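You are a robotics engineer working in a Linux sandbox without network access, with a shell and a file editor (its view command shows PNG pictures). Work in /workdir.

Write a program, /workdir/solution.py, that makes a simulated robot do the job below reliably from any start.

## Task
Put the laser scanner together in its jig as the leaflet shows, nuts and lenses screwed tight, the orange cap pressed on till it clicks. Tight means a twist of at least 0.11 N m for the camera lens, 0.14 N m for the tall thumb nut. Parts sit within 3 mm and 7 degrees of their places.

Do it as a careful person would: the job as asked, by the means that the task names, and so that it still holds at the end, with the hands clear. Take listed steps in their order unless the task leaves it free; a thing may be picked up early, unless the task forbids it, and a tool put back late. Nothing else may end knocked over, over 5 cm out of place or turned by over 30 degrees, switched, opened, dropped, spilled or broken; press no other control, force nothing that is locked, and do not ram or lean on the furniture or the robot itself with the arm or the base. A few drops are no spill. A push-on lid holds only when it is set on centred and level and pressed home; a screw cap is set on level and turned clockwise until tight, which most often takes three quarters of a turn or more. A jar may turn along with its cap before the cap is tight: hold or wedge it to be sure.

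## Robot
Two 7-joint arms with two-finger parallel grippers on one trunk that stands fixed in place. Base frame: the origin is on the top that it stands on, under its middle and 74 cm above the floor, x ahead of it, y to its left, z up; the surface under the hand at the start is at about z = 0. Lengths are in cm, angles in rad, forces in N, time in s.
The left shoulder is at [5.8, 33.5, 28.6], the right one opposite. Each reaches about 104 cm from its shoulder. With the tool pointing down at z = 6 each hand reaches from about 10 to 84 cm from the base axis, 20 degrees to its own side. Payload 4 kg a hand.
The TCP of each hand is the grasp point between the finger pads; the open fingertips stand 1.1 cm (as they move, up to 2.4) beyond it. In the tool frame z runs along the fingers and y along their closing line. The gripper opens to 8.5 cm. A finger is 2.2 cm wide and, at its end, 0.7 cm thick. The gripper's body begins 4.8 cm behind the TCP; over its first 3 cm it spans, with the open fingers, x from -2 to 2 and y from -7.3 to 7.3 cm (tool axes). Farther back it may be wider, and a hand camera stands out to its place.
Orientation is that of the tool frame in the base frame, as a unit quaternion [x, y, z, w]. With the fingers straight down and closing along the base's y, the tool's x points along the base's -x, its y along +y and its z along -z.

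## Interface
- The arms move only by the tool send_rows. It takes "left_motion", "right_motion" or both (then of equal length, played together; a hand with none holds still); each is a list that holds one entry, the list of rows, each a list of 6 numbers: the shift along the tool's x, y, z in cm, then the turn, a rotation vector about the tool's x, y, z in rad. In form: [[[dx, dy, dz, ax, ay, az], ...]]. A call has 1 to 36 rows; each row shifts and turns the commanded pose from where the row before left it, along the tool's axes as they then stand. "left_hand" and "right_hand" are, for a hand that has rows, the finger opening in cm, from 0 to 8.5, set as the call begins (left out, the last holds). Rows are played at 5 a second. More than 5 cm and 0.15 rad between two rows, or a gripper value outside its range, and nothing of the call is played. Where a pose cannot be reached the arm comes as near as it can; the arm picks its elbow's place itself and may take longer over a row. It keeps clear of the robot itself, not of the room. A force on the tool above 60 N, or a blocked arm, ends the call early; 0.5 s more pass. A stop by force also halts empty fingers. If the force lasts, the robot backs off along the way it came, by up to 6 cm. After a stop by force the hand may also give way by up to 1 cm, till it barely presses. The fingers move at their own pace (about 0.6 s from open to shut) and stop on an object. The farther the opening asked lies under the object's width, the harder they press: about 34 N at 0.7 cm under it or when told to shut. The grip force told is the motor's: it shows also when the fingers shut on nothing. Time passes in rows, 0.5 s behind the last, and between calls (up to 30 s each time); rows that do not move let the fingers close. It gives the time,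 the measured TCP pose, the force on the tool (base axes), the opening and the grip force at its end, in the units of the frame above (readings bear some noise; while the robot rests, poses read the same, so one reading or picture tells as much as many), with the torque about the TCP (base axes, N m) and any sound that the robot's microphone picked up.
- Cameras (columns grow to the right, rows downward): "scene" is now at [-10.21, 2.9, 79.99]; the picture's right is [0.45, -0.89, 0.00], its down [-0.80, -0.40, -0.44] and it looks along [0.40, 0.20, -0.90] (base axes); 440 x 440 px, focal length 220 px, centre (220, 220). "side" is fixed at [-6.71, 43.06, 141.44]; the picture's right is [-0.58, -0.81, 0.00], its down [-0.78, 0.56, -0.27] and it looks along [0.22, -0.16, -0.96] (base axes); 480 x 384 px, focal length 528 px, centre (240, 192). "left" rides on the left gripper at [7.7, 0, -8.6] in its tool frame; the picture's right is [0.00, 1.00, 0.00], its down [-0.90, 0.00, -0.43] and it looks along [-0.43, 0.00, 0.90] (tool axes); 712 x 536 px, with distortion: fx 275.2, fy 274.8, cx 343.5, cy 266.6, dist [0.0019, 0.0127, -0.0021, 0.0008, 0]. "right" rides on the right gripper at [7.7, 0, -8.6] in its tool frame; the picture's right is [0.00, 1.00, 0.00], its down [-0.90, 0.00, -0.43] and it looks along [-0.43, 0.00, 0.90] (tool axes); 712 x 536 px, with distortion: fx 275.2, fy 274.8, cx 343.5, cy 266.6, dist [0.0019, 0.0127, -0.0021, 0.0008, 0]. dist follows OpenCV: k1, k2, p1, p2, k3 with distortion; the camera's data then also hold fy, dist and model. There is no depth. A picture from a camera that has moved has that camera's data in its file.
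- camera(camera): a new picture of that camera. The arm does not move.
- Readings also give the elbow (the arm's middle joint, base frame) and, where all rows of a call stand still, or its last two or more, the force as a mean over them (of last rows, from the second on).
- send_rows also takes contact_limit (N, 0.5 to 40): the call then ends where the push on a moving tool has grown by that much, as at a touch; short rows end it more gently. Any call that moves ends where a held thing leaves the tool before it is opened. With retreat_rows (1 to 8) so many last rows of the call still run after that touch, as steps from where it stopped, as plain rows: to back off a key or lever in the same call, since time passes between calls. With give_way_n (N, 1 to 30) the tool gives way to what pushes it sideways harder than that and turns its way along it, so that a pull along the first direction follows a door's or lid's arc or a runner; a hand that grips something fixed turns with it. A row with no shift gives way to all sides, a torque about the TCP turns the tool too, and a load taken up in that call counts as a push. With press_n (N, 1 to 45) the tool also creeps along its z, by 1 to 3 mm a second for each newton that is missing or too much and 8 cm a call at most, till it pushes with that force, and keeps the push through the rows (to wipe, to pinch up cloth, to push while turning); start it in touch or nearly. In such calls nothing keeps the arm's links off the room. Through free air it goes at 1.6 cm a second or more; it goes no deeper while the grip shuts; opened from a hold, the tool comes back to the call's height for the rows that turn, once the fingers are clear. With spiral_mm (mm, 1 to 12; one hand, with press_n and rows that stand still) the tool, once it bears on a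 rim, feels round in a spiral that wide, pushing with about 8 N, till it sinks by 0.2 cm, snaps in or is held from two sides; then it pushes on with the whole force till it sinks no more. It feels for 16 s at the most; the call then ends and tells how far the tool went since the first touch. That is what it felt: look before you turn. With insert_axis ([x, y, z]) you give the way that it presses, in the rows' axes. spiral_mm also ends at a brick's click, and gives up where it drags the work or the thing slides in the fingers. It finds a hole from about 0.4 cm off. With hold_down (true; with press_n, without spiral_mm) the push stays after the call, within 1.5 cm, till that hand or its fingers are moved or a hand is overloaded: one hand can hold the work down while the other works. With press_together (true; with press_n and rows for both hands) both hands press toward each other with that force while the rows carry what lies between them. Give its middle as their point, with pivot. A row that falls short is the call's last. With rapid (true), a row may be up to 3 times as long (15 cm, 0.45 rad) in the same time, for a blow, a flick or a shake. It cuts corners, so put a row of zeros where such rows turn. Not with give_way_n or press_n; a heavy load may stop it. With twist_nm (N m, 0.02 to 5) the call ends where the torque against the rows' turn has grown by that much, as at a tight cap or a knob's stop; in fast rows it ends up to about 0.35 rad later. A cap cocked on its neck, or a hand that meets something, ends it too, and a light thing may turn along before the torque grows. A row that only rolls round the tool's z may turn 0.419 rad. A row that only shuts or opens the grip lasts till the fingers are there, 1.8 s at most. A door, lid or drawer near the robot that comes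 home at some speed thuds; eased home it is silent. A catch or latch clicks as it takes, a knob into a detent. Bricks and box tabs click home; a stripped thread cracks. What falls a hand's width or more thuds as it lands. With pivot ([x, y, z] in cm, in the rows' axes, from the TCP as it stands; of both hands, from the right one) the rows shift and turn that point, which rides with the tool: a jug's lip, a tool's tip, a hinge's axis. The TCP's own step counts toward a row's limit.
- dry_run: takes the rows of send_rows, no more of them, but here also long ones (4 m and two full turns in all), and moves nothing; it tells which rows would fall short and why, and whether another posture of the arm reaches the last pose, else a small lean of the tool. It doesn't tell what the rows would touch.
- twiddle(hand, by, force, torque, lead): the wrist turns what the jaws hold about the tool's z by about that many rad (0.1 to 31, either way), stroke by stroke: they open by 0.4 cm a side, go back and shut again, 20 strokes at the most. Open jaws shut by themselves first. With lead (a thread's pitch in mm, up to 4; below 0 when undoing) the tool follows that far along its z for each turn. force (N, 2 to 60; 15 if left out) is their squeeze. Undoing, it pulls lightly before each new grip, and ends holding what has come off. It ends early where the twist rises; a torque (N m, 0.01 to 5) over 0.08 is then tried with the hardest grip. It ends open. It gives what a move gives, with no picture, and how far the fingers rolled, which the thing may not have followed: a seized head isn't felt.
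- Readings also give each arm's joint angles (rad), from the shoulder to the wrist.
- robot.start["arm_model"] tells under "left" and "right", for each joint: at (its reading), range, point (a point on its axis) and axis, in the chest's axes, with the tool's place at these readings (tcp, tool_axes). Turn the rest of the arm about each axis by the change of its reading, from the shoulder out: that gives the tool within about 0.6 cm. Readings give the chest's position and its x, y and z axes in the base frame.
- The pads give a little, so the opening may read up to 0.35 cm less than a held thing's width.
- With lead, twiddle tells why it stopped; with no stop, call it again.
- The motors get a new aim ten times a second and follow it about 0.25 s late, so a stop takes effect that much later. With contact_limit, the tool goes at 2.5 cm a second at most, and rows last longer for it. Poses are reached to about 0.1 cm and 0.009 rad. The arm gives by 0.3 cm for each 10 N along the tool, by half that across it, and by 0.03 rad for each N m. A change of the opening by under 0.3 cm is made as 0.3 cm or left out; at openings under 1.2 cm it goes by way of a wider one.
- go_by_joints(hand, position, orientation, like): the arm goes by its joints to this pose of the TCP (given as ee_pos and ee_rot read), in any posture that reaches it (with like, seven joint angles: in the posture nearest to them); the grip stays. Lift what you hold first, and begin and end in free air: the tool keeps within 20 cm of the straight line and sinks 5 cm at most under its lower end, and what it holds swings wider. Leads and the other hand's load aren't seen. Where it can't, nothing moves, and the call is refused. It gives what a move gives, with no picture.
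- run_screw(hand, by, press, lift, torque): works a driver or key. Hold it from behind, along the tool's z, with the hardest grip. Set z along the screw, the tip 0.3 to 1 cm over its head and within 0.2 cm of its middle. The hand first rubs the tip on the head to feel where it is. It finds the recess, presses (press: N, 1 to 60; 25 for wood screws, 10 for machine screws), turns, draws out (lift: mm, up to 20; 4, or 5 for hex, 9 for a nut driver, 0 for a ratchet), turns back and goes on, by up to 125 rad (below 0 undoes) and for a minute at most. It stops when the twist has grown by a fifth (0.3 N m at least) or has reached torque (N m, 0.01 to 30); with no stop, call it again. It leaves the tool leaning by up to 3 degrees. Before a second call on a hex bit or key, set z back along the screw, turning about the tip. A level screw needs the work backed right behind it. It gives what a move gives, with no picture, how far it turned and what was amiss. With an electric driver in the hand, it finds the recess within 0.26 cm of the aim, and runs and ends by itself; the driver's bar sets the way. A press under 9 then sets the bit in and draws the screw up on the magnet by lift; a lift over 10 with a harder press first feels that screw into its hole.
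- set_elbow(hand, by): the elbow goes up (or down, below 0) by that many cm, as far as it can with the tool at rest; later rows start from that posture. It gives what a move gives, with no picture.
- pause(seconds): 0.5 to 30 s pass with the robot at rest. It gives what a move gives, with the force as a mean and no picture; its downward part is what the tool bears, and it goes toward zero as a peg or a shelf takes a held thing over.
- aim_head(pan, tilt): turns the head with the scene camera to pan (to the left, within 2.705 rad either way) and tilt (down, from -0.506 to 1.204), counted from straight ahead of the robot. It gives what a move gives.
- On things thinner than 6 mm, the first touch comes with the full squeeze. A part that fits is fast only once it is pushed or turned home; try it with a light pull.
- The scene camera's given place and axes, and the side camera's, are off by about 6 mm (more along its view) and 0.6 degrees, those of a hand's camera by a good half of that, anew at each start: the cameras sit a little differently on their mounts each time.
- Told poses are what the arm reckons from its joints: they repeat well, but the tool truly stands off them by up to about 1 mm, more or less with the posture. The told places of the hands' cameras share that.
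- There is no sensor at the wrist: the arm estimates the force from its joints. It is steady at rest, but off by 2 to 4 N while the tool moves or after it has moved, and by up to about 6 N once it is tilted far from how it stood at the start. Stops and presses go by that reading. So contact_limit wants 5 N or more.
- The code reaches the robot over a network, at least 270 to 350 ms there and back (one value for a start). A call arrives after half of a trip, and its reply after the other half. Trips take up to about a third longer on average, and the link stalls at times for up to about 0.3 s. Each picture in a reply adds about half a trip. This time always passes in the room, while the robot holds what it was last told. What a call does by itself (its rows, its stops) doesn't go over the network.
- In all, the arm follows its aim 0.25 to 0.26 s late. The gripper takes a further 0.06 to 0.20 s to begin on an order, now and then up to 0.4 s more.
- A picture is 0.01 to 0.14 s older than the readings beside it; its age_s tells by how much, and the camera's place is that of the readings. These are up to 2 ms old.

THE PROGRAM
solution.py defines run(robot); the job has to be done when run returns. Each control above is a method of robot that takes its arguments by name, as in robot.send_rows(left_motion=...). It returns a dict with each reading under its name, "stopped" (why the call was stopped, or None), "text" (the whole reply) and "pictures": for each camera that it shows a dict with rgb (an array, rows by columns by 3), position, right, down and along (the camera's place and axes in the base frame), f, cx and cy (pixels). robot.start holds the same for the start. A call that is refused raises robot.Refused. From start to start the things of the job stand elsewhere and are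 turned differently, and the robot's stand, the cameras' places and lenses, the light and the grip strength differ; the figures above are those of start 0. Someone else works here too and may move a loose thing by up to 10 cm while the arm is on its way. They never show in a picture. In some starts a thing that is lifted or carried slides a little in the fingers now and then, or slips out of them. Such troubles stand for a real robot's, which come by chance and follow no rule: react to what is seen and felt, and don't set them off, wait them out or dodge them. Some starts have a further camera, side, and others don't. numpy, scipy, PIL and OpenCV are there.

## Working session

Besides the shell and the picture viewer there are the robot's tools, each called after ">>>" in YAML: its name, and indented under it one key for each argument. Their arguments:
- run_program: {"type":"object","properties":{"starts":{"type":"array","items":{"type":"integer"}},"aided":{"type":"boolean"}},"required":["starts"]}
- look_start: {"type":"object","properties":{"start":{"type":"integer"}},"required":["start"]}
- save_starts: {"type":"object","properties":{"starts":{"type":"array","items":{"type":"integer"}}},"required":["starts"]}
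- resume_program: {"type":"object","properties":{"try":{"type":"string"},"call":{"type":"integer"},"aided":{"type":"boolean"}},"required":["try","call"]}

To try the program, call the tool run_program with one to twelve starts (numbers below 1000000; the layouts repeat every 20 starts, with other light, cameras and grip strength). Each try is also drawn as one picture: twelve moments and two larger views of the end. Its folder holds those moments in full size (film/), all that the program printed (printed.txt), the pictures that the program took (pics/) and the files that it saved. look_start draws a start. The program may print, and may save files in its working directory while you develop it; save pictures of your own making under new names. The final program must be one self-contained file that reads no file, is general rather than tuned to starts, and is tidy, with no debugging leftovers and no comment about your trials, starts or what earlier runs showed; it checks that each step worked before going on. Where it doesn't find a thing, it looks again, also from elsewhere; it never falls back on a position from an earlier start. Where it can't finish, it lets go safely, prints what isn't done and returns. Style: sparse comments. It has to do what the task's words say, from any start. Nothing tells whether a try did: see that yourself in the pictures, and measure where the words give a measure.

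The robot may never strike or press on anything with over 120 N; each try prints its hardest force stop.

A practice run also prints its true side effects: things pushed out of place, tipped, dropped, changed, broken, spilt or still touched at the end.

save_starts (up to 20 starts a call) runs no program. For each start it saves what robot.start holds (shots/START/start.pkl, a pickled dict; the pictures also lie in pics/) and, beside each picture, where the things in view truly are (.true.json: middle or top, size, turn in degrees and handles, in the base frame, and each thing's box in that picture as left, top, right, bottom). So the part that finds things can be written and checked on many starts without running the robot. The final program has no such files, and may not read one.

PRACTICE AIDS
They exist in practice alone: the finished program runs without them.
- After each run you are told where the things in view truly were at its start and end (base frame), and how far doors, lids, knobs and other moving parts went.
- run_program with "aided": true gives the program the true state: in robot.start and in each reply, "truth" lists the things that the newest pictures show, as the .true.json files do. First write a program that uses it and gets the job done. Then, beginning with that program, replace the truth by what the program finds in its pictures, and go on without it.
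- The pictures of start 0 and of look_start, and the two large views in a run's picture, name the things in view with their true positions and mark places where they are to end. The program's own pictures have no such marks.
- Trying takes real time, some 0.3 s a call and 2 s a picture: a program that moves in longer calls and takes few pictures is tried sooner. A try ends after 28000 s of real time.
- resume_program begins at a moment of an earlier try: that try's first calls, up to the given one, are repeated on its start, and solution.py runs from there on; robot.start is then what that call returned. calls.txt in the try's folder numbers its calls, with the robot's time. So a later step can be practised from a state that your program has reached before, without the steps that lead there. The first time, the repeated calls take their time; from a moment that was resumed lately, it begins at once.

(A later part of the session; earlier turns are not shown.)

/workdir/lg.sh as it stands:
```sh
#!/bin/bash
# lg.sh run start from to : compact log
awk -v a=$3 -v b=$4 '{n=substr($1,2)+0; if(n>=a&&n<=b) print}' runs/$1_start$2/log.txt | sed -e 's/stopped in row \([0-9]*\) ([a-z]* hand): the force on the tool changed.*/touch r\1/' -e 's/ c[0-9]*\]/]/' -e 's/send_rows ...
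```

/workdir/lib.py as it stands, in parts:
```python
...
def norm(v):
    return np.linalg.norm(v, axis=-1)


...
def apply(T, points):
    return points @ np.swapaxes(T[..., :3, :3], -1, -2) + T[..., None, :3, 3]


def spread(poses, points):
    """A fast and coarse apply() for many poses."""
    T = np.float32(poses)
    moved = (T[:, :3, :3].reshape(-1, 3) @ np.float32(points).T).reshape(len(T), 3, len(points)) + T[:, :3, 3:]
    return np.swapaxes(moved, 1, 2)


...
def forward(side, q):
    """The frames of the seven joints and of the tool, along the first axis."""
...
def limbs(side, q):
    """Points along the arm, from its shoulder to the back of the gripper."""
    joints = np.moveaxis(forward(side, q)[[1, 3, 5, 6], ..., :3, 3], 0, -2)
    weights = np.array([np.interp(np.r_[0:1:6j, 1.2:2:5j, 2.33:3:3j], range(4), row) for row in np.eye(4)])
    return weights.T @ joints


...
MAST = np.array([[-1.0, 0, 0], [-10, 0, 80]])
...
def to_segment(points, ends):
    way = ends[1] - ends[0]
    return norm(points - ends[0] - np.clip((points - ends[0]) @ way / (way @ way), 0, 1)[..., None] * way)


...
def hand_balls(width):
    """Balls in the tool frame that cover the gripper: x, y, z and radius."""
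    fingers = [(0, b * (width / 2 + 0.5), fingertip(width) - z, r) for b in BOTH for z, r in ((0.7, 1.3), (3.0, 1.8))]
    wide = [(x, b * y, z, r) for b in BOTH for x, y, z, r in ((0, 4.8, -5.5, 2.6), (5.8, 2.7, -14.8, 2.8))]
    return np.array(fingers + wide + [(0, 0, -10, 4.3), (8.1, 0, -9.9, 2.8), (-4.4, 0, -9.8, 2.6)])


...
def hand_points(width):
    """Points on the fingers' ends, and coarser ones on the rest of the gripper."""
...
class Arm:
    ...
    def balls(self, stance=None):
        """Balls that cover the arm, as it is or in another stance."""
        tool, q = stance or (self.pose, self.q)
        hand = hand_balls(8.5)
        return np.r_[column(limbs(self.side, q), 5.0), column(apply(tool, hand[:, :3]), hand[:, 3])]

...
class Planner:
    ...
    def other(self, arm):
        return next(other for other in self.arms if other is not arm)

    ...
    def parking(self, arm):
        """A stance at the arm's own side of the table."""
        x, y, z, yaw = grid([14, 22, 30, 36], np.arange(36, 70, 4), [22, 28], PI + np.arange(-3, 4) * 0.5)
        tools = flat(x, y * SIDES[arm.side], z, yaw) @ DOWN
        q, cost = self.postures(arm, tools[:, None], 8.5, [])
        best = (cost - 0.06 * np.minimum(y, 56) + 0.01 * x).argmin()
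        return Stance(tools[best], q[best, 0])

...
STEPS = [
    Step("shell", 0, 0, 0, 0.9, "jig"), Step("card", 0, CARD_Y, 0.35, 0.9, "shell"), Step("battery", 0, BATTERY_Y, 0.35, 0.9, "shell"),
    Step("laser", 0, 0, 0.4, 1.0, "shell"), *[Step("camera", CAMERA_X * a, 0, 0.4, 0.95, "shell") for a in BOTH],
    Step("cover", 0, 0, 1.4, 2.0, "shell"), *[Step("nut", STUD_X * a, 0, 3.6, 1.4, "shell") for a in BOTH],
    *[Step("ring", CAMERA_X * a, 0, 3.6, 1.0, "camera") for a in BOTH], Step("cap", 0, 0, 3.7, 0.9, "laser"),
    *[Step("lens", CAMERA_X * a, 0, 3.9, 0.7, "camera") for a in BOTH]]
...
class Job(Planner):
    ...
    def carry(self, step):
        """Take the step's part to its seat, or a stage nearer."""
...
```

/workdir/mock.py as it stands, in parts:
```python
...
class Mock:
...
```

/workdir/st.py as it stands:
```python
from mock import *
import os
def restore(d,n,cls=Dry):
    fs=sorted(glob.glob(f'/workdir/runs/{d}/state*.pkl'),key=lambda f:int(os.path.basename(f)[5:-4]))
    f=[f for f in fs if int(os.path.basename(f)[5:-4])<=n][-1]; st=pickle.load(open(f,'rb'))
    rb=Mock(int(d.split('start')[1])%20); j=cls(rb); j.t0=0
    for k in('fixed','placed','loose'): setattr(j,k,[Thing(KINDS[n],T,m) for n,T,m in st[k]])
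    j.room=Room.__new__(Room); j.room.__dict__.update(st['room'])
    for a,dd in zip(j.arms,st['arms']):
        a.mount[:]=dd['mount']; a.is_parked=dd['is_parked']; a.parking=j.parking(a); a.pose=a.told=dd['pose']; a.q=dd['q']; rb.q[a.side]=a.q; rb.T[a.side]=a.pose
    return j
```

```bash
cd /workdir && ./lg.sh 015 13 100 160 200 | grep -v 'align\|held\|lower' | head -60; ./lg.sh 015 8 85 135 200 | grep  'plan\|pick\|contact_limit: 8\|hand: 0.0\|SETB\|card' | head -30
```

```text
[104 t290] find [card] pics [32, 33, 34]
[104 t290] 0.63 card [15.27 28.99 2.02] tilt 0 | true tilt 0 err [-0.13 -0.01 -0.08] dyaw 0.2
[104 t290] plan left w7.6 play 1.4 cost 6.2 lean 37 hold [0.46 0. 1.92] seat
[104 t290] pick
[106 t293] fit pick 0.37 pics [35] moved [-0.02 -0.03 -0. ] 0.3deg card [15.25 28.96 2.02] tilt 0 | true tilt 0 err [-0.15 -0.04 -0.08] dyaw -0.1
[107 t296] . left {contact_limit: 20} p [18.54 28.77 6.95] F [2. 0. 1.4] w 8.52 g 0.0 
[108 t298] . left {contact_limit: 8} p [16.17 28.93 3.8 ] F [3.4 -1. 1.1] w 8.52 g 0.1 
[109 t300] . left {left_hand: 0.0} p [16.18 28.93 3.82] F [3.4 -1.2 1.1] w 7.6 g 43.0 
[110 t302] insert
[112 t306] !!! SETBACK Slip the card slipped out @ [assemble, advance, carry, insert, hover, travel, fly, swing, call]
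[112 t306] === attempt card 1
[113 t308] . left {left_hand: 8.5} p [27.99 14.97 10.85] F [0. 0.7 0.5] w 8.52 g 0.1 
[119 t322] find [card] pics [36, 37, 38]
[119 t322] 0.81 card [29.03 11.53 0.15] tilt 90 | true tilt 90 err [-0.17 0.03 -0.05] dyaw 0.0
[119 t322] plan left w2.5 play 1.4 cost 7.0 lean 0 hold [-0.28 -0. 2.42] table [26.45 14.81 2.58] lean 0
[126 t333] find [card] pics [39, 40, 41]
[126 t333] 0.83 card [29.06 11.51 0.15] tilt 90 | true tilt 90 err [-0.14 0.01 -0.05] dyaw 0.2
[126 t333] plan left w2.5 play 1.4 cost 7.0 lean 0 hold [-0.28 -0. 2.42] table [31.35 15.09 2.58] lean 0
[126 t333] pick
[127 t336] . left {left_hand: 3.9} p [24.81 11.57 8.65] F [1.5 0.9 -0.4] w 3.96 g 0.0 
[129 t347] fit pick 0.56 pics [42] moved [0. 0.01 0.03] 0.4deg card [29.06 11.52 0.17] tilt 90 | true tilt 90 err [-0.14 0.02 -0.03] dyaw -0.0
[130 t350] . left {contact_limit: 20} p [29.41 11.65 6.46] F [-0.6 -1.4 0.7] w 3.96 g 0.1 
[131 t352] . left {contact_limit: 8} p [29.39 11.73 2.44] F [0.5 -0.6 1.3] w 3.96 g 0.0 
[132 t354] . left {left_hand: 0.0} p [29.43 11.65 2.64] F [0.5 -0.7 4.4] w 0.0 g 33.2 
[133 t356] . left {left_hand: 3.9} p [29.43 11.66 2.65] F [1. -0.7 -0.2] w 3.88 g 0.1 
[134 t358] !!! SETBACK Setback the fingers missed the card @ [assemble, advance, carry, pick]
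[134 t358] === attempt card 1
[134 t358] plan left w2.5 play 1.4 cost 6.9 lean 0 hold [-0.28 -0. 2.42] table [29.6 14.79 2.58] lean 0
[135 t360] . left {left_hand: 8.5} p [29.4 11.72 8.5 ] F [1.3 0.9 -1.3] w 8.52 g 0.0 
[142 t372] find [card] pics [43, 44, 45]
[142 t372] 0.80 card [28.79 12.07 0.15] tilt 90 | true tilt 90 err [-0.11 -0.03 -0.05] dyaw 0.4
[142 t372] plan left w7.6 play 1.4 cost 11.3 lean 30 hold [0.19 0. 1.96] table [41.3 60.95 2.07] lean 60
[142 t372] pick
[144 t377] fit pick 0.56 pics [46] moved [0.01 0.02 -0.03] 0.6deg card [28.8 12.09 0.12] tilt 89 | true tilt 90 err [-0.1 -0.01 -0.08] dyaw 0.3
[145 t379] . left {contact_limit: 20} p [30.13 9.62 5.3 ] F [-0.3 -0.9 0.5] w 8.52 g 0.1 
[146 t382] . left {contact_limit: 8} p [29.26 11.36 1.84] F [-0.1 0.8 1.3] w 8.52 g 0.0 
[147 t384] . left {left_hand: 0.0} p [29.45 11.07 2.58] F [-1.6 -0.8 17.1] w 0.0 g 26.1 
[148 t386] . left {left_hand: 8.5} p [29.44 11.08 2.6 ] F [-1.5 2.3 -0.8] w 8.52 g 0.0 
[150 t389] . left {contact_limit: 20} p [30.7 8.48 7.74] F [-0.2 0. -2.1] w 8.52 g 0.1 
[150 t389] !!! SETBACK Setback the fingers missed the card @ [assemble, advance, carry, pick]
[150 t389] === attempt card 1
[150 t389] survey
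[86 t243] fit pick 0.39 pics [28] moved [-0.03 -0.01 0. ] 0.4deg card [24.74 52.3 2.02] tilt 0 | true tilt 0 err [0.04 0.1 -0.08] dyaw 0.3
[88 t248] . left {contact_limit: 8} p [24.65 52.23 4.65] F [-0.5 0.3 1.9] w 1.68 g 0.0 
[89 t249] . left {left_hand: 0.0} p [24.66 52.25 4.64] F [-0.6 1. 2.1] w 0.26 g 33.6 
[91 t252] !!! SETBACK Slip the card slipped out @ [assemble, advance, carry, insert, hover, travel, fly, move, rows, call]
[91 t252] === attempt card 1
[98 t266] find [card] pics [29, 30, 31]
[98 t266] 0.51 card [24.49 52.26 1.95] tilt 18 | true tilt 19 err [0.09 0.06 -0.05] dyaw 0.2
[98 t266] plan left w0.3 play 1.4 cost 3.2 lean 19 hold [0.61 -0. 2.58] seat
[104 t278] find [card] pics [32, 33, 34]
[104 t278] 0.43 card [24.5 52.24 1.97] tilt 20 | true tilt 19 err [0.1 0.04 -0.03] dyaw 0.2
[104 t278] plan left w0.3 play 1.4 cost 3.4 lean 24 hold [0.94 -0. 2.7 ] seat
[104 t278] pick
[107 t285] fit pick 0.37 pics [35] moved [0.01 0.01 -0.01] 0.2deg card [24.51 52.26 1.97] tilt 20 | true tilt 19 err [0.11 0.06 -0.03] dyaw 0.4
[109 t290] . left {contact_limit: 8} p [23.48 51.96 4.76] F [-0.5 0.3 0.6] w 1.68 g 0.1 
[110 t292] . left {left_hand: 0.0} p [23.47 51.96 4.75] F [-1. 0.5 0.8] w 0.33 g 33.6 
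[117 t305] held moved [0.05 -0.03 -0.02] [-0. 0. 0.] card [31.31 25.2 5.3 ] tilt 0 | true tilt 0 err [0.11 -0. 0. ] dyaw -0.6
[130 t334] fit review 0.49 pics [37, 38, 39] moved [-0.04 0.01 -0.02] 3.0deg card [31.27 25.27 3.08] tilt 3 | true tilt 0 err [-0.03 0.07 -0.12] dyaw -0.5
[130 t334] fit review 0.20 pics [37, 38, 39] moved [-0.02 -0.01 -0.16] 3.5deg card [31.29 25.25 3.64] tilt 3 | true tilt 0 err [-0.01 0.05 0.44] dyaw -0.7
[130 t334] plan left w1.0 play 1.4 cost 6.3 lean 15 hold [0.89 -0. 2.65] seat
```

```bash
cd /workdir && ./lg.sh 015 13 160 215 200 | grep 'plan\|pick\|contact_limit: 8\|hand: 0.0\|SETB' | head -40; grep -h "plan .* w7.0\|plan .* w2.5 " runs/01[45]_*/log.txt | wc -l;  grep -A8 "fit pick.*battery.*tilt 9[01]\|fit pick.*battery.*tilt 8[89]" runs/01[45]_*/log.txt | grep "hand': 0.0" | cut -c1-170; sed -n 1,140p src/c_shapes.py | grep -n -A22 "def fingertip"
```

```text
[171 t447] plan right w2.5 play 1.4 cost 6.9 lean 0 hold [-0.28 -0. 2.42] table [21.94 15.23 2.58] lean 0
[177 t472] plan left w2.5 play 1.4 cost 7.3 lean 0 hold [-0.28 -0. 2.42] table [24.64 13.71 2.58] lean 0
[177 t472] pick
[185 t494] fit pick 0.56 pics [59] moved [0.02 0.07 0.02] 0.8deg card [24.6 11.89 0.17] tilt 90 | true tilt 90 err [-0.1 0.09 -0.03] dyaw 0.2
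[187 t499] . left {contact_limit: 8} p [25.03 11.96 2.5 ] F [-0.1 -0.3 0.4] w 3.96 g 0.1 
[188 t501] . left {left_hand: 0.0} p [25.02 11.97 2.64] F [0.3 0.6 4.9] w 0.0 g 32.9 
[190 t505] !!! SETBACK Setback the fingers missed the card @ [assemble, advance, carry, pick]
[190 t505] plan left w2.5 play 1.4 cost 7.0 lean 0 hold [-0.28 -0. 2.42] table [27.67 14.58 2.58] lean 0
[197 t523] plan left w2.5 play 1.4 cost 7.1 lean 0 hold [-0.84 -0. 2.42] table [33.61 14.83 2.58] lean 0
[197 t523] pick
[200 t536] fit pick 0.55 pics [63] moved [0.02 0.04 0.02] 0.6deg card [24.63 11.78 0.16] tilt 90 | true tilt 90 err [-0.07 0.08 -0.04] dyaw -0.3
[202 t540] . left {contact_limit: 8} p [25.52 12.04 2.45] F [0.5 0.9 0.4] w 3.96 g 0.0 
[203 t542] . left {left_hand: 0.0} p [25.55 12.02 2.6 ] F [1.2 0.5 3.7] w 0.0 g 34.5 
[205 t546] !!! SETBACK Setback the fingers missed the card @ [assemble, advance, carry, pick]
33
runs/014_start1/log.txt-[119 t293 c49]     . send_rows left {'left_hand': 0.0} p [10.79 57.28  2.19] F [ 1.7  0.6 -0.8] w 7.01 g 33.5  
runs/014_start1/log.txt-[158 t366 c52]     . send_rows left {'left_hand': 0.0} p [31.76 71.07  2.09] F [0.  0.1 1.2] w 7.01 g 34.5  
runs/015_start10/log.txt-[123 t313 c53]     . send_rows left {'left_hand': 0.0} p [17.16 34.91  2.26] F [0.  0.2 5.3] w 6.99 g 31.1  
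runs/015_start10/log.txt-[144 t358 c55]     . send_rows left {'left_hand': 0.0} p [25.29 -5.12  2.16] F [-0.8  0.2  1.4] w 6.99 g 30.7  
runs/015_start12/log.txt-[119 t302 c48]     . send_rows left {'left_hand': 0.0} p [16.25 64.18  2.19] F [-2.2  0.8 -1.3] w 7.0 g 41.3  
runs/015_start16/log.txt-[299 t795 c78]     . send_rows left {'left_hand': 0.0} p [14.87 45.77  2.33] F [-1.3 -0.1  1.2] w 7.0 g 32.9  
runs/015_start16/log.txt-[320 t832 c81]     . send_rows left {'left_hand': 0.0} p [16.45 48.33  2.19] F [-2.2 -0.7  0. ] w 7.0 g 32.6  
runs/015_start16/log.txt-[338 t872 c82]     . send_rows left {'left_hand': 0.0} p [38.7  61.98  2.19] F [-1.2 -2.4  0.1] w 7.0 g 32.6  
runs/015_start16/log.txt-[365 t935 c85]     . send_rows left {'left_hand': 0.0} p [33.66 64.1   2.19] F [ 0.4 -1.7  0.8] w 7.0 g 32.6  
runs/015_start16/log.txt-[411 t1031 c89]     . send_rows left {'left_hand': 0.0} p [40.31 66.64  2.22] F [-1.4 -0.7  2.2] w 7.0 g 32.8  
runs/015_start2/log.txt-[128 t328 c47]     . send_rows left {'left_hand': 0.0} p [15.23 49.11  2.16] F [0.1 1.8 1.3] w 6.99 g 31.2  
runs/015_start6/log.txt-[125 t317 c49]     . send_rows left {'left_hand': 0.0} p [19.11 45.46  2.16] F [-4.3 -1.2  3.8] w 6.99 g 27.7  
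122:def fingertip(width):
123-    """How far the fingertips stand beyond the TCP."""
124-    return np.interp(width, [0, 1.5, 3, 4.5, 5.85, 7.2, 8.5], [2.4, 2.42, 2.36, 2.19, 1.92, 1.56, 1.09])
125-
126-
127-def gripper_pieces(width):
128-    """The gripper as convex slabs in the tool frame: (x from, x to, outline in y and z)."""
129-    h, t = width / 2, fingertip(width)
130-    knuckle = np.interp(width, [0, 3, 8.5], [-6.0, -6.6, -8.5])
131-    finger = [(-1.1, 1.1, [(h, t), (h + 0.72, t), (h + 0.72, t - 3.8), (h, t - 3.8)]),
132-              (-0.8, 0.8, [(h + 0.7, t - 0.7), (h + 1.35, t - 0.8), (h + 1.45, t - 3.8), (h + 0.7, t - 3.8)]),
133-              (-1.4, 1.4, [(h + 0.1, t - 3.75), (h + 3.1, t - 3.9), (6.9, knuckle), (3, -9), (1, -6)]),
134-              (-1.95, 1.95, [(h + 0.1, t - 4.2), (h + 1.2, t - 3.8), (h + 1.5, t - 4.8), (2, -8), (0.7, -7)])]
135-    mirrored = [(a, b, [(-y, z) for y, z in corners]) for a, b, corners in finger]
136-    body = [(-1.95, 1.95, 3.8, -4.7, -10), (-3.8, 3.8, 3.8, -9.4, -20), (-5.6, -3.2, 1.6, -7.8, -11.8),
137-            (6.4, 9.8, 1.7, -8.0, -11.8), (3.5, 8.1, 4.6, -13.6, -16)]
138-    return finger + mirrored + [(a, b, [(y, z0), (y, z1), (-y, z1), (-y, z0)]) for a, b, y, z0, z1 in body]
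139-
140-
```

```bash
cd /workdir && sed -n 346,353p runs/015_start6/calls.txt | cut -c1-420; ./lg.sh 015 6 335 356 200; grep -c card all_truth.txt; grep "card" all_truth.txt | grep -v "tilt 0\|'tilt': 0" | head -5 | cut -c1-150; cat t35.py
```

```text
346 939.3 s send_rows
347 941.0 s send_rows
348 942.6 s send_rows
349 951.1 s send_rows
350 952.6 s send_rows
351 954.2 s send_rows
352 956.6 s send_rows
353 960.0 s go_by_joints
[339 t923] find [nut, lens] pics [82, 83, 84]
[339 t923] 0.48 nut [27.29 -40.99 1.06] tilt 90 | true tilt 90 err [0.09 -0.09 -0.04]
[339 t923] plan left w2.2 play 1.4 cost 4.4 lean 53 hold [-0.21 -0. 2.24] table [33.35 15.83 2.81] lean 38
[339 t923] pick
[340 t926] . left {left_hand: 3.6} p [27.32 -40.61 16.77] F [0.9 -0.8 -0.4] w 3.63 g 0.1 
[343 t933] fit pick 0.27 pics [85] moved [0.08 0.02 -0.01] 0.5deg nut [27.37 -40.96 1.05] tilt 90 | true tilt 90 err [0.17 -0.06 -0.05]
[344 t935] . left {contact_limit: 20} p [24.34 -37.09 4.99] F [-2.5 -1.7 3.4] w 3.63 g 0.0 
[345 t938] . left {contact_limit: 8} p [26.32 -39.59 2.59] F [-1.9 -1.2 2.8] w 3.63 g 0.0 
[346 t939] . left {left_hand: 0.0} p [26.29 -39.59 2.61] F [-2.1 -0.9 2.7] w 2.12 g 27.8 
[347 t941] set_down
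[349 t943] REFUSED go_by_joints it found no way there; nothing moved
[349 t943] !!! SETBACK Setback the left arm refused: it found no way there; nothing moved @ [assemble, advance, carry, set_down, travel, fly, swing, call]
[349 t943] put_aside
[349 t943] set_down
[350 t943] REFUSED go_by_joints it found no way there; nothing moved
[350 t943] !!! SETBACK Setback the left arm refused: it found no way there; nothing moved @ [assemble, advance, put_aside, set_down, travel, fly, swing, call]
[350 t943] put_aside
[350 t943] set_down
[351 t943] REFUSED go_by_joints it found no way there; nothing moved
[351 t943] !!! SETBACK Setback the left arm refused: it found no way there; nothing moved @ [assemble, advance, put_aside, set_down, travel, fly, swing, call]
[351 t943] put_aside
[351 t943] set_down
[352 t943] REFUSED go_by_joints it found no way there; nothing moved
[352 t943] !!! SETBACK Setback the left arm refused: it found no way there; nothing moved @ [assemble, advance, put_aside, set_down, travel, fly, swing, call]
[352 t943] put_aside
[352 t943] set_down
[353 t943] REFUSED go_by_joints it found no way there; nothing moved
[353 t943] !!! SETBACK Setback the left arm refused: it found no way there; nothing moved @ [assemble, advance, put_aside, set_down, travel, fly, swing, call]
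[353 t943] put_aside
[353 t943] set_down
[354 t943] REFUSED go_by_joints it found no way there; nothing moved
[355 t951] . left {contact_limit: 8} p [26.36 -39.7 2.6 ] F [-1.8 -1.4 1.6] w 2.12 g 28.0 STOP touch r22
[356 t953] . left {left_hand: 3.0} p [26.31 -39.66 2.6 ] F [-1.4 -0.6 2. ] w 3.04 g 0.0 
20
   circuit card         [25.6, 50.8, 2.1] -81.0 0 [0.8, 3.3] [7.6, 0.3, 2.5] 
   circuit card         [16.4, 48.5, 2.1] -90.0 0 [0.8, 3.3] [7.6, 0.3, 2.5] 
   circuit card         [20.1, 43.5, 2.1] -96.0 0 [0.8, 3.3] [7.6, 0.3, 2.5] 
   circuit card         [24.4, 35.3, 2.1] -99.0 0 [0.8, 3.3] [7.6, 0.3, 2.5] 
   circuit card         [20.0, 49.2, 2.1] -98.0 0 [0.8, 3.3] [7.6, 0.3, 2.5] 
from st import *
g=Mock.go_by_joints
def gb(s,hand,position,orientation,like):
    path=np.linspace(s.q[hand],like,30); F=forward(hand,path); P=F[7][:,:3,3]
    dev=to_segment(P,P[[0,-1]]).max(); sink=min(P[0,2],P[-1,2])-P[:,2].min()
    if JJ.arms[hand=='right'].held: print('   swing',P[0],P[-1],f'dev {dev:.1f} sink {sink:.1f} dq',path[-1]-path[0],'q',path[0])
    return g(s,hand,position,orientation,like)
Mock.go_by_joints=gb
for d,n in(('015_start6',339),('015_start8',258),('015_start10',120)):
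    for rep in range(3):
        JJ=j=restore(d,n); print(d)
        try: j.carry(STEPS[len(j.placed)])
        except Setback as e: print(e)
```

```bash
cd /workdir && ./lg.sh 015 8 256 270 170 | grep -v "hand:" ; ./lg.sh 015 10 118 132 170| grep -v "hand:"; cat > t35.py <<'E'
from st import *
g=Mock.go_by_joints
def gb(s,hand,position,orientation,like):
    a=JJ.arms[hand=='right']
    if a.held:
        path=np.linspace(s.q[hand],like,30); F=forward(hand,path); P=F[7][:,:3,3]
        L=limbs(hand,path); H=apply(F[7],hand_balls(a.width)[:,:3]); pts=np.concatenate([L,H],1)
        o=JJ.other(a).balls()
        dd=(norm(pts[:,:,None]-o[:,:3])-o[:,3]-5).min((1,2))
        low=spread(F[7],np.concatenate(hand_points(2.0)))[...,2].min(1)
        print('   swing',P[0],P[-1],'other',dd[[0,-1]],round(dd.min(),1),'mast',round(to_segment(pts,MAST).min(),1),'low',low[[0,-1]],low.min().round(1),'wrist z',F[5][[0,-1],2,3],'q',path[0],path[-1])
    return g(s,hand,position,orientation,like)
Mock.go_by_joints=gb
for d,n in(('015_start6',339),('015_start8',258),('015_start10',120)):
    for rep in range(2):
        JJ=j=restore(d,n); print(d, j.other(j.arms[0]).parking.tool[:3,3])
        try: j.carry(STEPS[len(j.placed)])
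        except Setback as e: print(e)
E
python t35.py
```

```text
[258 t591] fit pick 0.23 pics [71] moved [-0.01 -0.08 -0.04] 1.7deg camera [41.1 17.68 1.46] tilt 89 | true tilt 90 err [0.1 -0.02 -0.04] dyaw 2.9
[259 t593] . left {contact_limit: 20} p [40.45 20.45 6.61] F [-3.3 1.8 2.8] w 4.39 g 0.0 
[260 t596] . left {contact_limit: 8} p [40.88 18.18 3.48] F [-2.3 0.1 2.6] w 4.39 g 0.0 
[262 t600] set_down
[264 t601] REFUSED go_by_joints it found no way there; nothing moved
[264 t601] !!! SETBACK Setback the left arm refused: it found no way there; nothing moved @ [assemble, advance, carry, set_down, travel, fly, swing, call]
[264 t601] put_aside
[264 t601] set_down
[269 t618] . left {contact_limit: 20} p [43.22 18.96 6.68] F [-2.6 1.2 1.6] w 3.0 g 39.2 
[270 t620] . left {contact_limit: 10} p [43.23 18.97 4.15] F [-1.3 0.9 2. ] w 3.0 g 38.5 
[118 t304] find [battery] pics [33, 34, 35]
[118 t304] 0.58 battery [16.1 34.93 0.5 ] tilt 90 | true tilt 90 err [0.1 0.13 -0. ] dyaw -1.6
[118 t304] plan left w7.0 play 1.4 cost 8.2 lean 30 hold [-0. -0. 1.91] table [40.99 53.9 2.21] lean 60
[118 t304] pick
[120 t307] fit pick 0.49 pics [36] moved [0.08 0.08 -0.01] 0.2deg battery [16.18 35.01 0.49] tilt 90 | true tilt 90 err [0.18 0.21 -0.01] dyaw -1.4
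[121 t309] . left {contact_limit: 20} p [19.12 34.9 5.68] F [0.2 0.3 1.3] w 8.52 g 0.0 
[122 t312] . left {contact_limit: 8} p [17.17 34.87 2.23] F [-0.3 0.4 2. ] w 8.52 g 0.0 
[124 t315] set_down
[126 t317] REFUSED go_by_joints it found no way there; nothing moved
[126 t317] !!! SETBACK Setback the left arm refused: it found no way there; nothing moved @ [assemble, advance, carry, set_down, travel, fly, swing, call]
[126 t317] put_aside
[126 t317] set_down
[129 t325] . left {contact_limit: 20} p [25.72 -5.48 6.17] F [-1.8 0.9 0.2] w 6.99 g 30.7 
[130 t327] . left {contact_limit: 10} p [25.73 -5.48 3.66] F [-0.4 1.1 1.8] w 6.99 g 30.7 
[131 t330] . left {contact_limit: 5} p [25.74 -5.52 2.3 ] F [-1.6 1. 1.9] w 6.99 g 30.4 STOP touch r12
[131 t330] lower stopped 0.11 above
015_start6 [ 14. -68.  22.]
  nut      tilt 90 at [ 27.33 -40.98   1.08] left w2.2 play 1.4 cost 6.8 lean 33 -> table [ 41.86 -45.43   2.25] lean 60 tilt 0 t15 cpu5
   swing [ 27.16 -39.96   6.5 ] [ 41.86 -45.43   6.25] other [ 7.91 24.67] 7.9 mast 21.4 low [3.51 4.1 ] 3.5 wrist z [32.39 21.73] q [ 1.29  0.97 -0.01  1.29  0.11  0.31  2.51] [ 0.98  1.21 -0.    1.13  1.23 -0.48 -0.9 ]
015_start6 [ 14. -68.  22.]
  nut      tilt 90 at [ 27.33 -40.98   1.08] left w2.2 play 1.4 cost 6.7 lean 33 -> table [ 41.52 -50.13   2.25] lean 60 tilt 0 t15 cpu7
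   swing [ 27.16 -39.96   6.5 ] [ 41.52 -50.13   6.25] other [ 7.91 16.25] 7.9 mast 21.4 low [3.51 4.1 ] 2.8 wrist z [32.39 21.72] q [ 1.29  0.97 -0.01  1.29  0.11  0.31  2.51] [ 1.18  1.24  0.01  1.04 -0.12 -0.19  0.1 ]
015_start8 [ 14. -68.  22.]
  camera   tilt 90 at [41.08 17.76  1.5 ] left w3.0 play 1.4 cost 2.6 lean 38 -> table [ 22.43 -22.69   2.74] lean 52 tilt 0 t26 cpu9
   swing [40.96 18.39 15.7 ] [42.98 11.06  8.14] other [52.07 45.79] 45.8 mast 34.8 low [13.13  5.22] 5.1 wrist z [40.25 37.46] q [-0.07  0.39  0.07  2.23 -1.05  0.81 -0.76] [ 0.5   0.48 -0.01  2.21 -0.29  0.13 -0.46]
   swing [42.98 11.06  8.14] [ 22.43 -22.69  15.74] other [45.79 10.92] 10.9 mast 25.3 low [ 5.22 13.4 ] 5.2 wrist z [37.46 34.58] q [ 0.5   0.48 -0.01  2.21 -0.29  0.13 -0.46] [ 1.07  0.58 -0.09  2.19  0.48 -0.56 -0.16]
015_start8 [ 14. -68.  22.]
  camera   tilt 90 at [41.08 17.76  1.5 ] left w3.0 play 1.4 cost 2.7 lean 38 -> table [ 38.31 -19.44   2.74] lean 52 tilt 0 t26 cpu11
   swing [40.96 18.39 15.7 ] [43.63 12.18  7.47] other [52.07 46.89] 46.9 mast 35.0 low [13.13  4.58] 4.5 wrist z [40.25 37.04] q [-0.07  0.39  0.07  2.23 -1.05  0.81 -0.76] [ 0.44  0.51 -0.06  2.19  0.02  0.15 -0.79]
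   swing [43.63 12.18  7.47] [ 15.79 -20.65  13.07] other [46.89 10.17] 10.2 mast 22.4 low [ 4.58 10.18] 4.6 wrist z [37.04 33.78] q [ 0.44  0.51 -0.06  2.19  0.02  0.15 -0.79] [ 0.94  0.63 -0.2   2.15  1.09 -0.52 -0.81]
   swing [ 15.79 -20.65  13.07] [ 38.31 -19.44   6.74] other [10.17 28.18] 10.2 mast 22.4 low [10.18  4.4 ] 4.4 wrist z [33.78 25.58] q [ 0.94  0.63 -0.2   2.15  1.09 -0.52 -0.81] [ 0.68  0.9  -0.01  1.87  1.28 -0.75 -0.45]
015_start10 [ 14. -68.  22.]
  battery  tilt 90 at [16.13 34.91  0.5 ] left w7.0 play 1.4 cost 8.2 lean 30 -> table [ 37.09 -55.72   2.21] lean 60 tilt 0 t25 cpu15
   swing [17.08 34.91  8.46] [24.03 -7.83 19.3 ] other [56.62 18.83] 18.8 mast 26.0 low [ 5.83 16.36] 5.4 wrist z [35.26 47.79] q [-0.09  0.48 -0.02  2.43  0.07  0.75  0.01] [ 0.42  0.5  -0.66  1.8  -0.12  0.84  0.  ]
   swing [24.03 -7.83 19.3 ] [ 37.09 -55.72   6.21] other [18.83 12.  ] 12.0 mast 21.4 low [16.36  4.05] 4.1 wrist z [47.79 21.68] q [ 0.42  0.5  -0.66  1.8  -0.12  0.84  0.  ] [ 1.25  1.33  0.03  0.82 -0.39 -0.05  0.35]
015_start10 [ 14. -68.  22.]
  battery  tilt 90 at [16.13 34.91  0.5 ] left w7.0 play 1.4 cost 8.2 lean 30 -> table [39.73 -5.54  2.21] lean 60 tilt 0 t25 cpu17
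   swing [17.08 34.91 11.46] [41.12  7.24 12.63] other [56.   40.36] 40.4 mast 34.4 low [8.83 9.75] 5.8 wrist z [38.26 40.24] q [-0.09  0.38 -0.02  2.4   0.06  0.88  0.02] [ 0.63  0.36  0.01  2.29 -0.71  0.03  0.38]
   swing [41.12  7.24 12.63] [39.73 -5.54 27.21] other [40.36 27.35] 27.4 mast 19.7 low [ 9.75 25.05] 9.8 wrist z [40.24 42.67] q [ 0.63  0.36  0.01  2.29 -0.71  0.03  0.38] [ 1.36  0.34  0.05  2.19 -1.49 -0.83  0.73]
```

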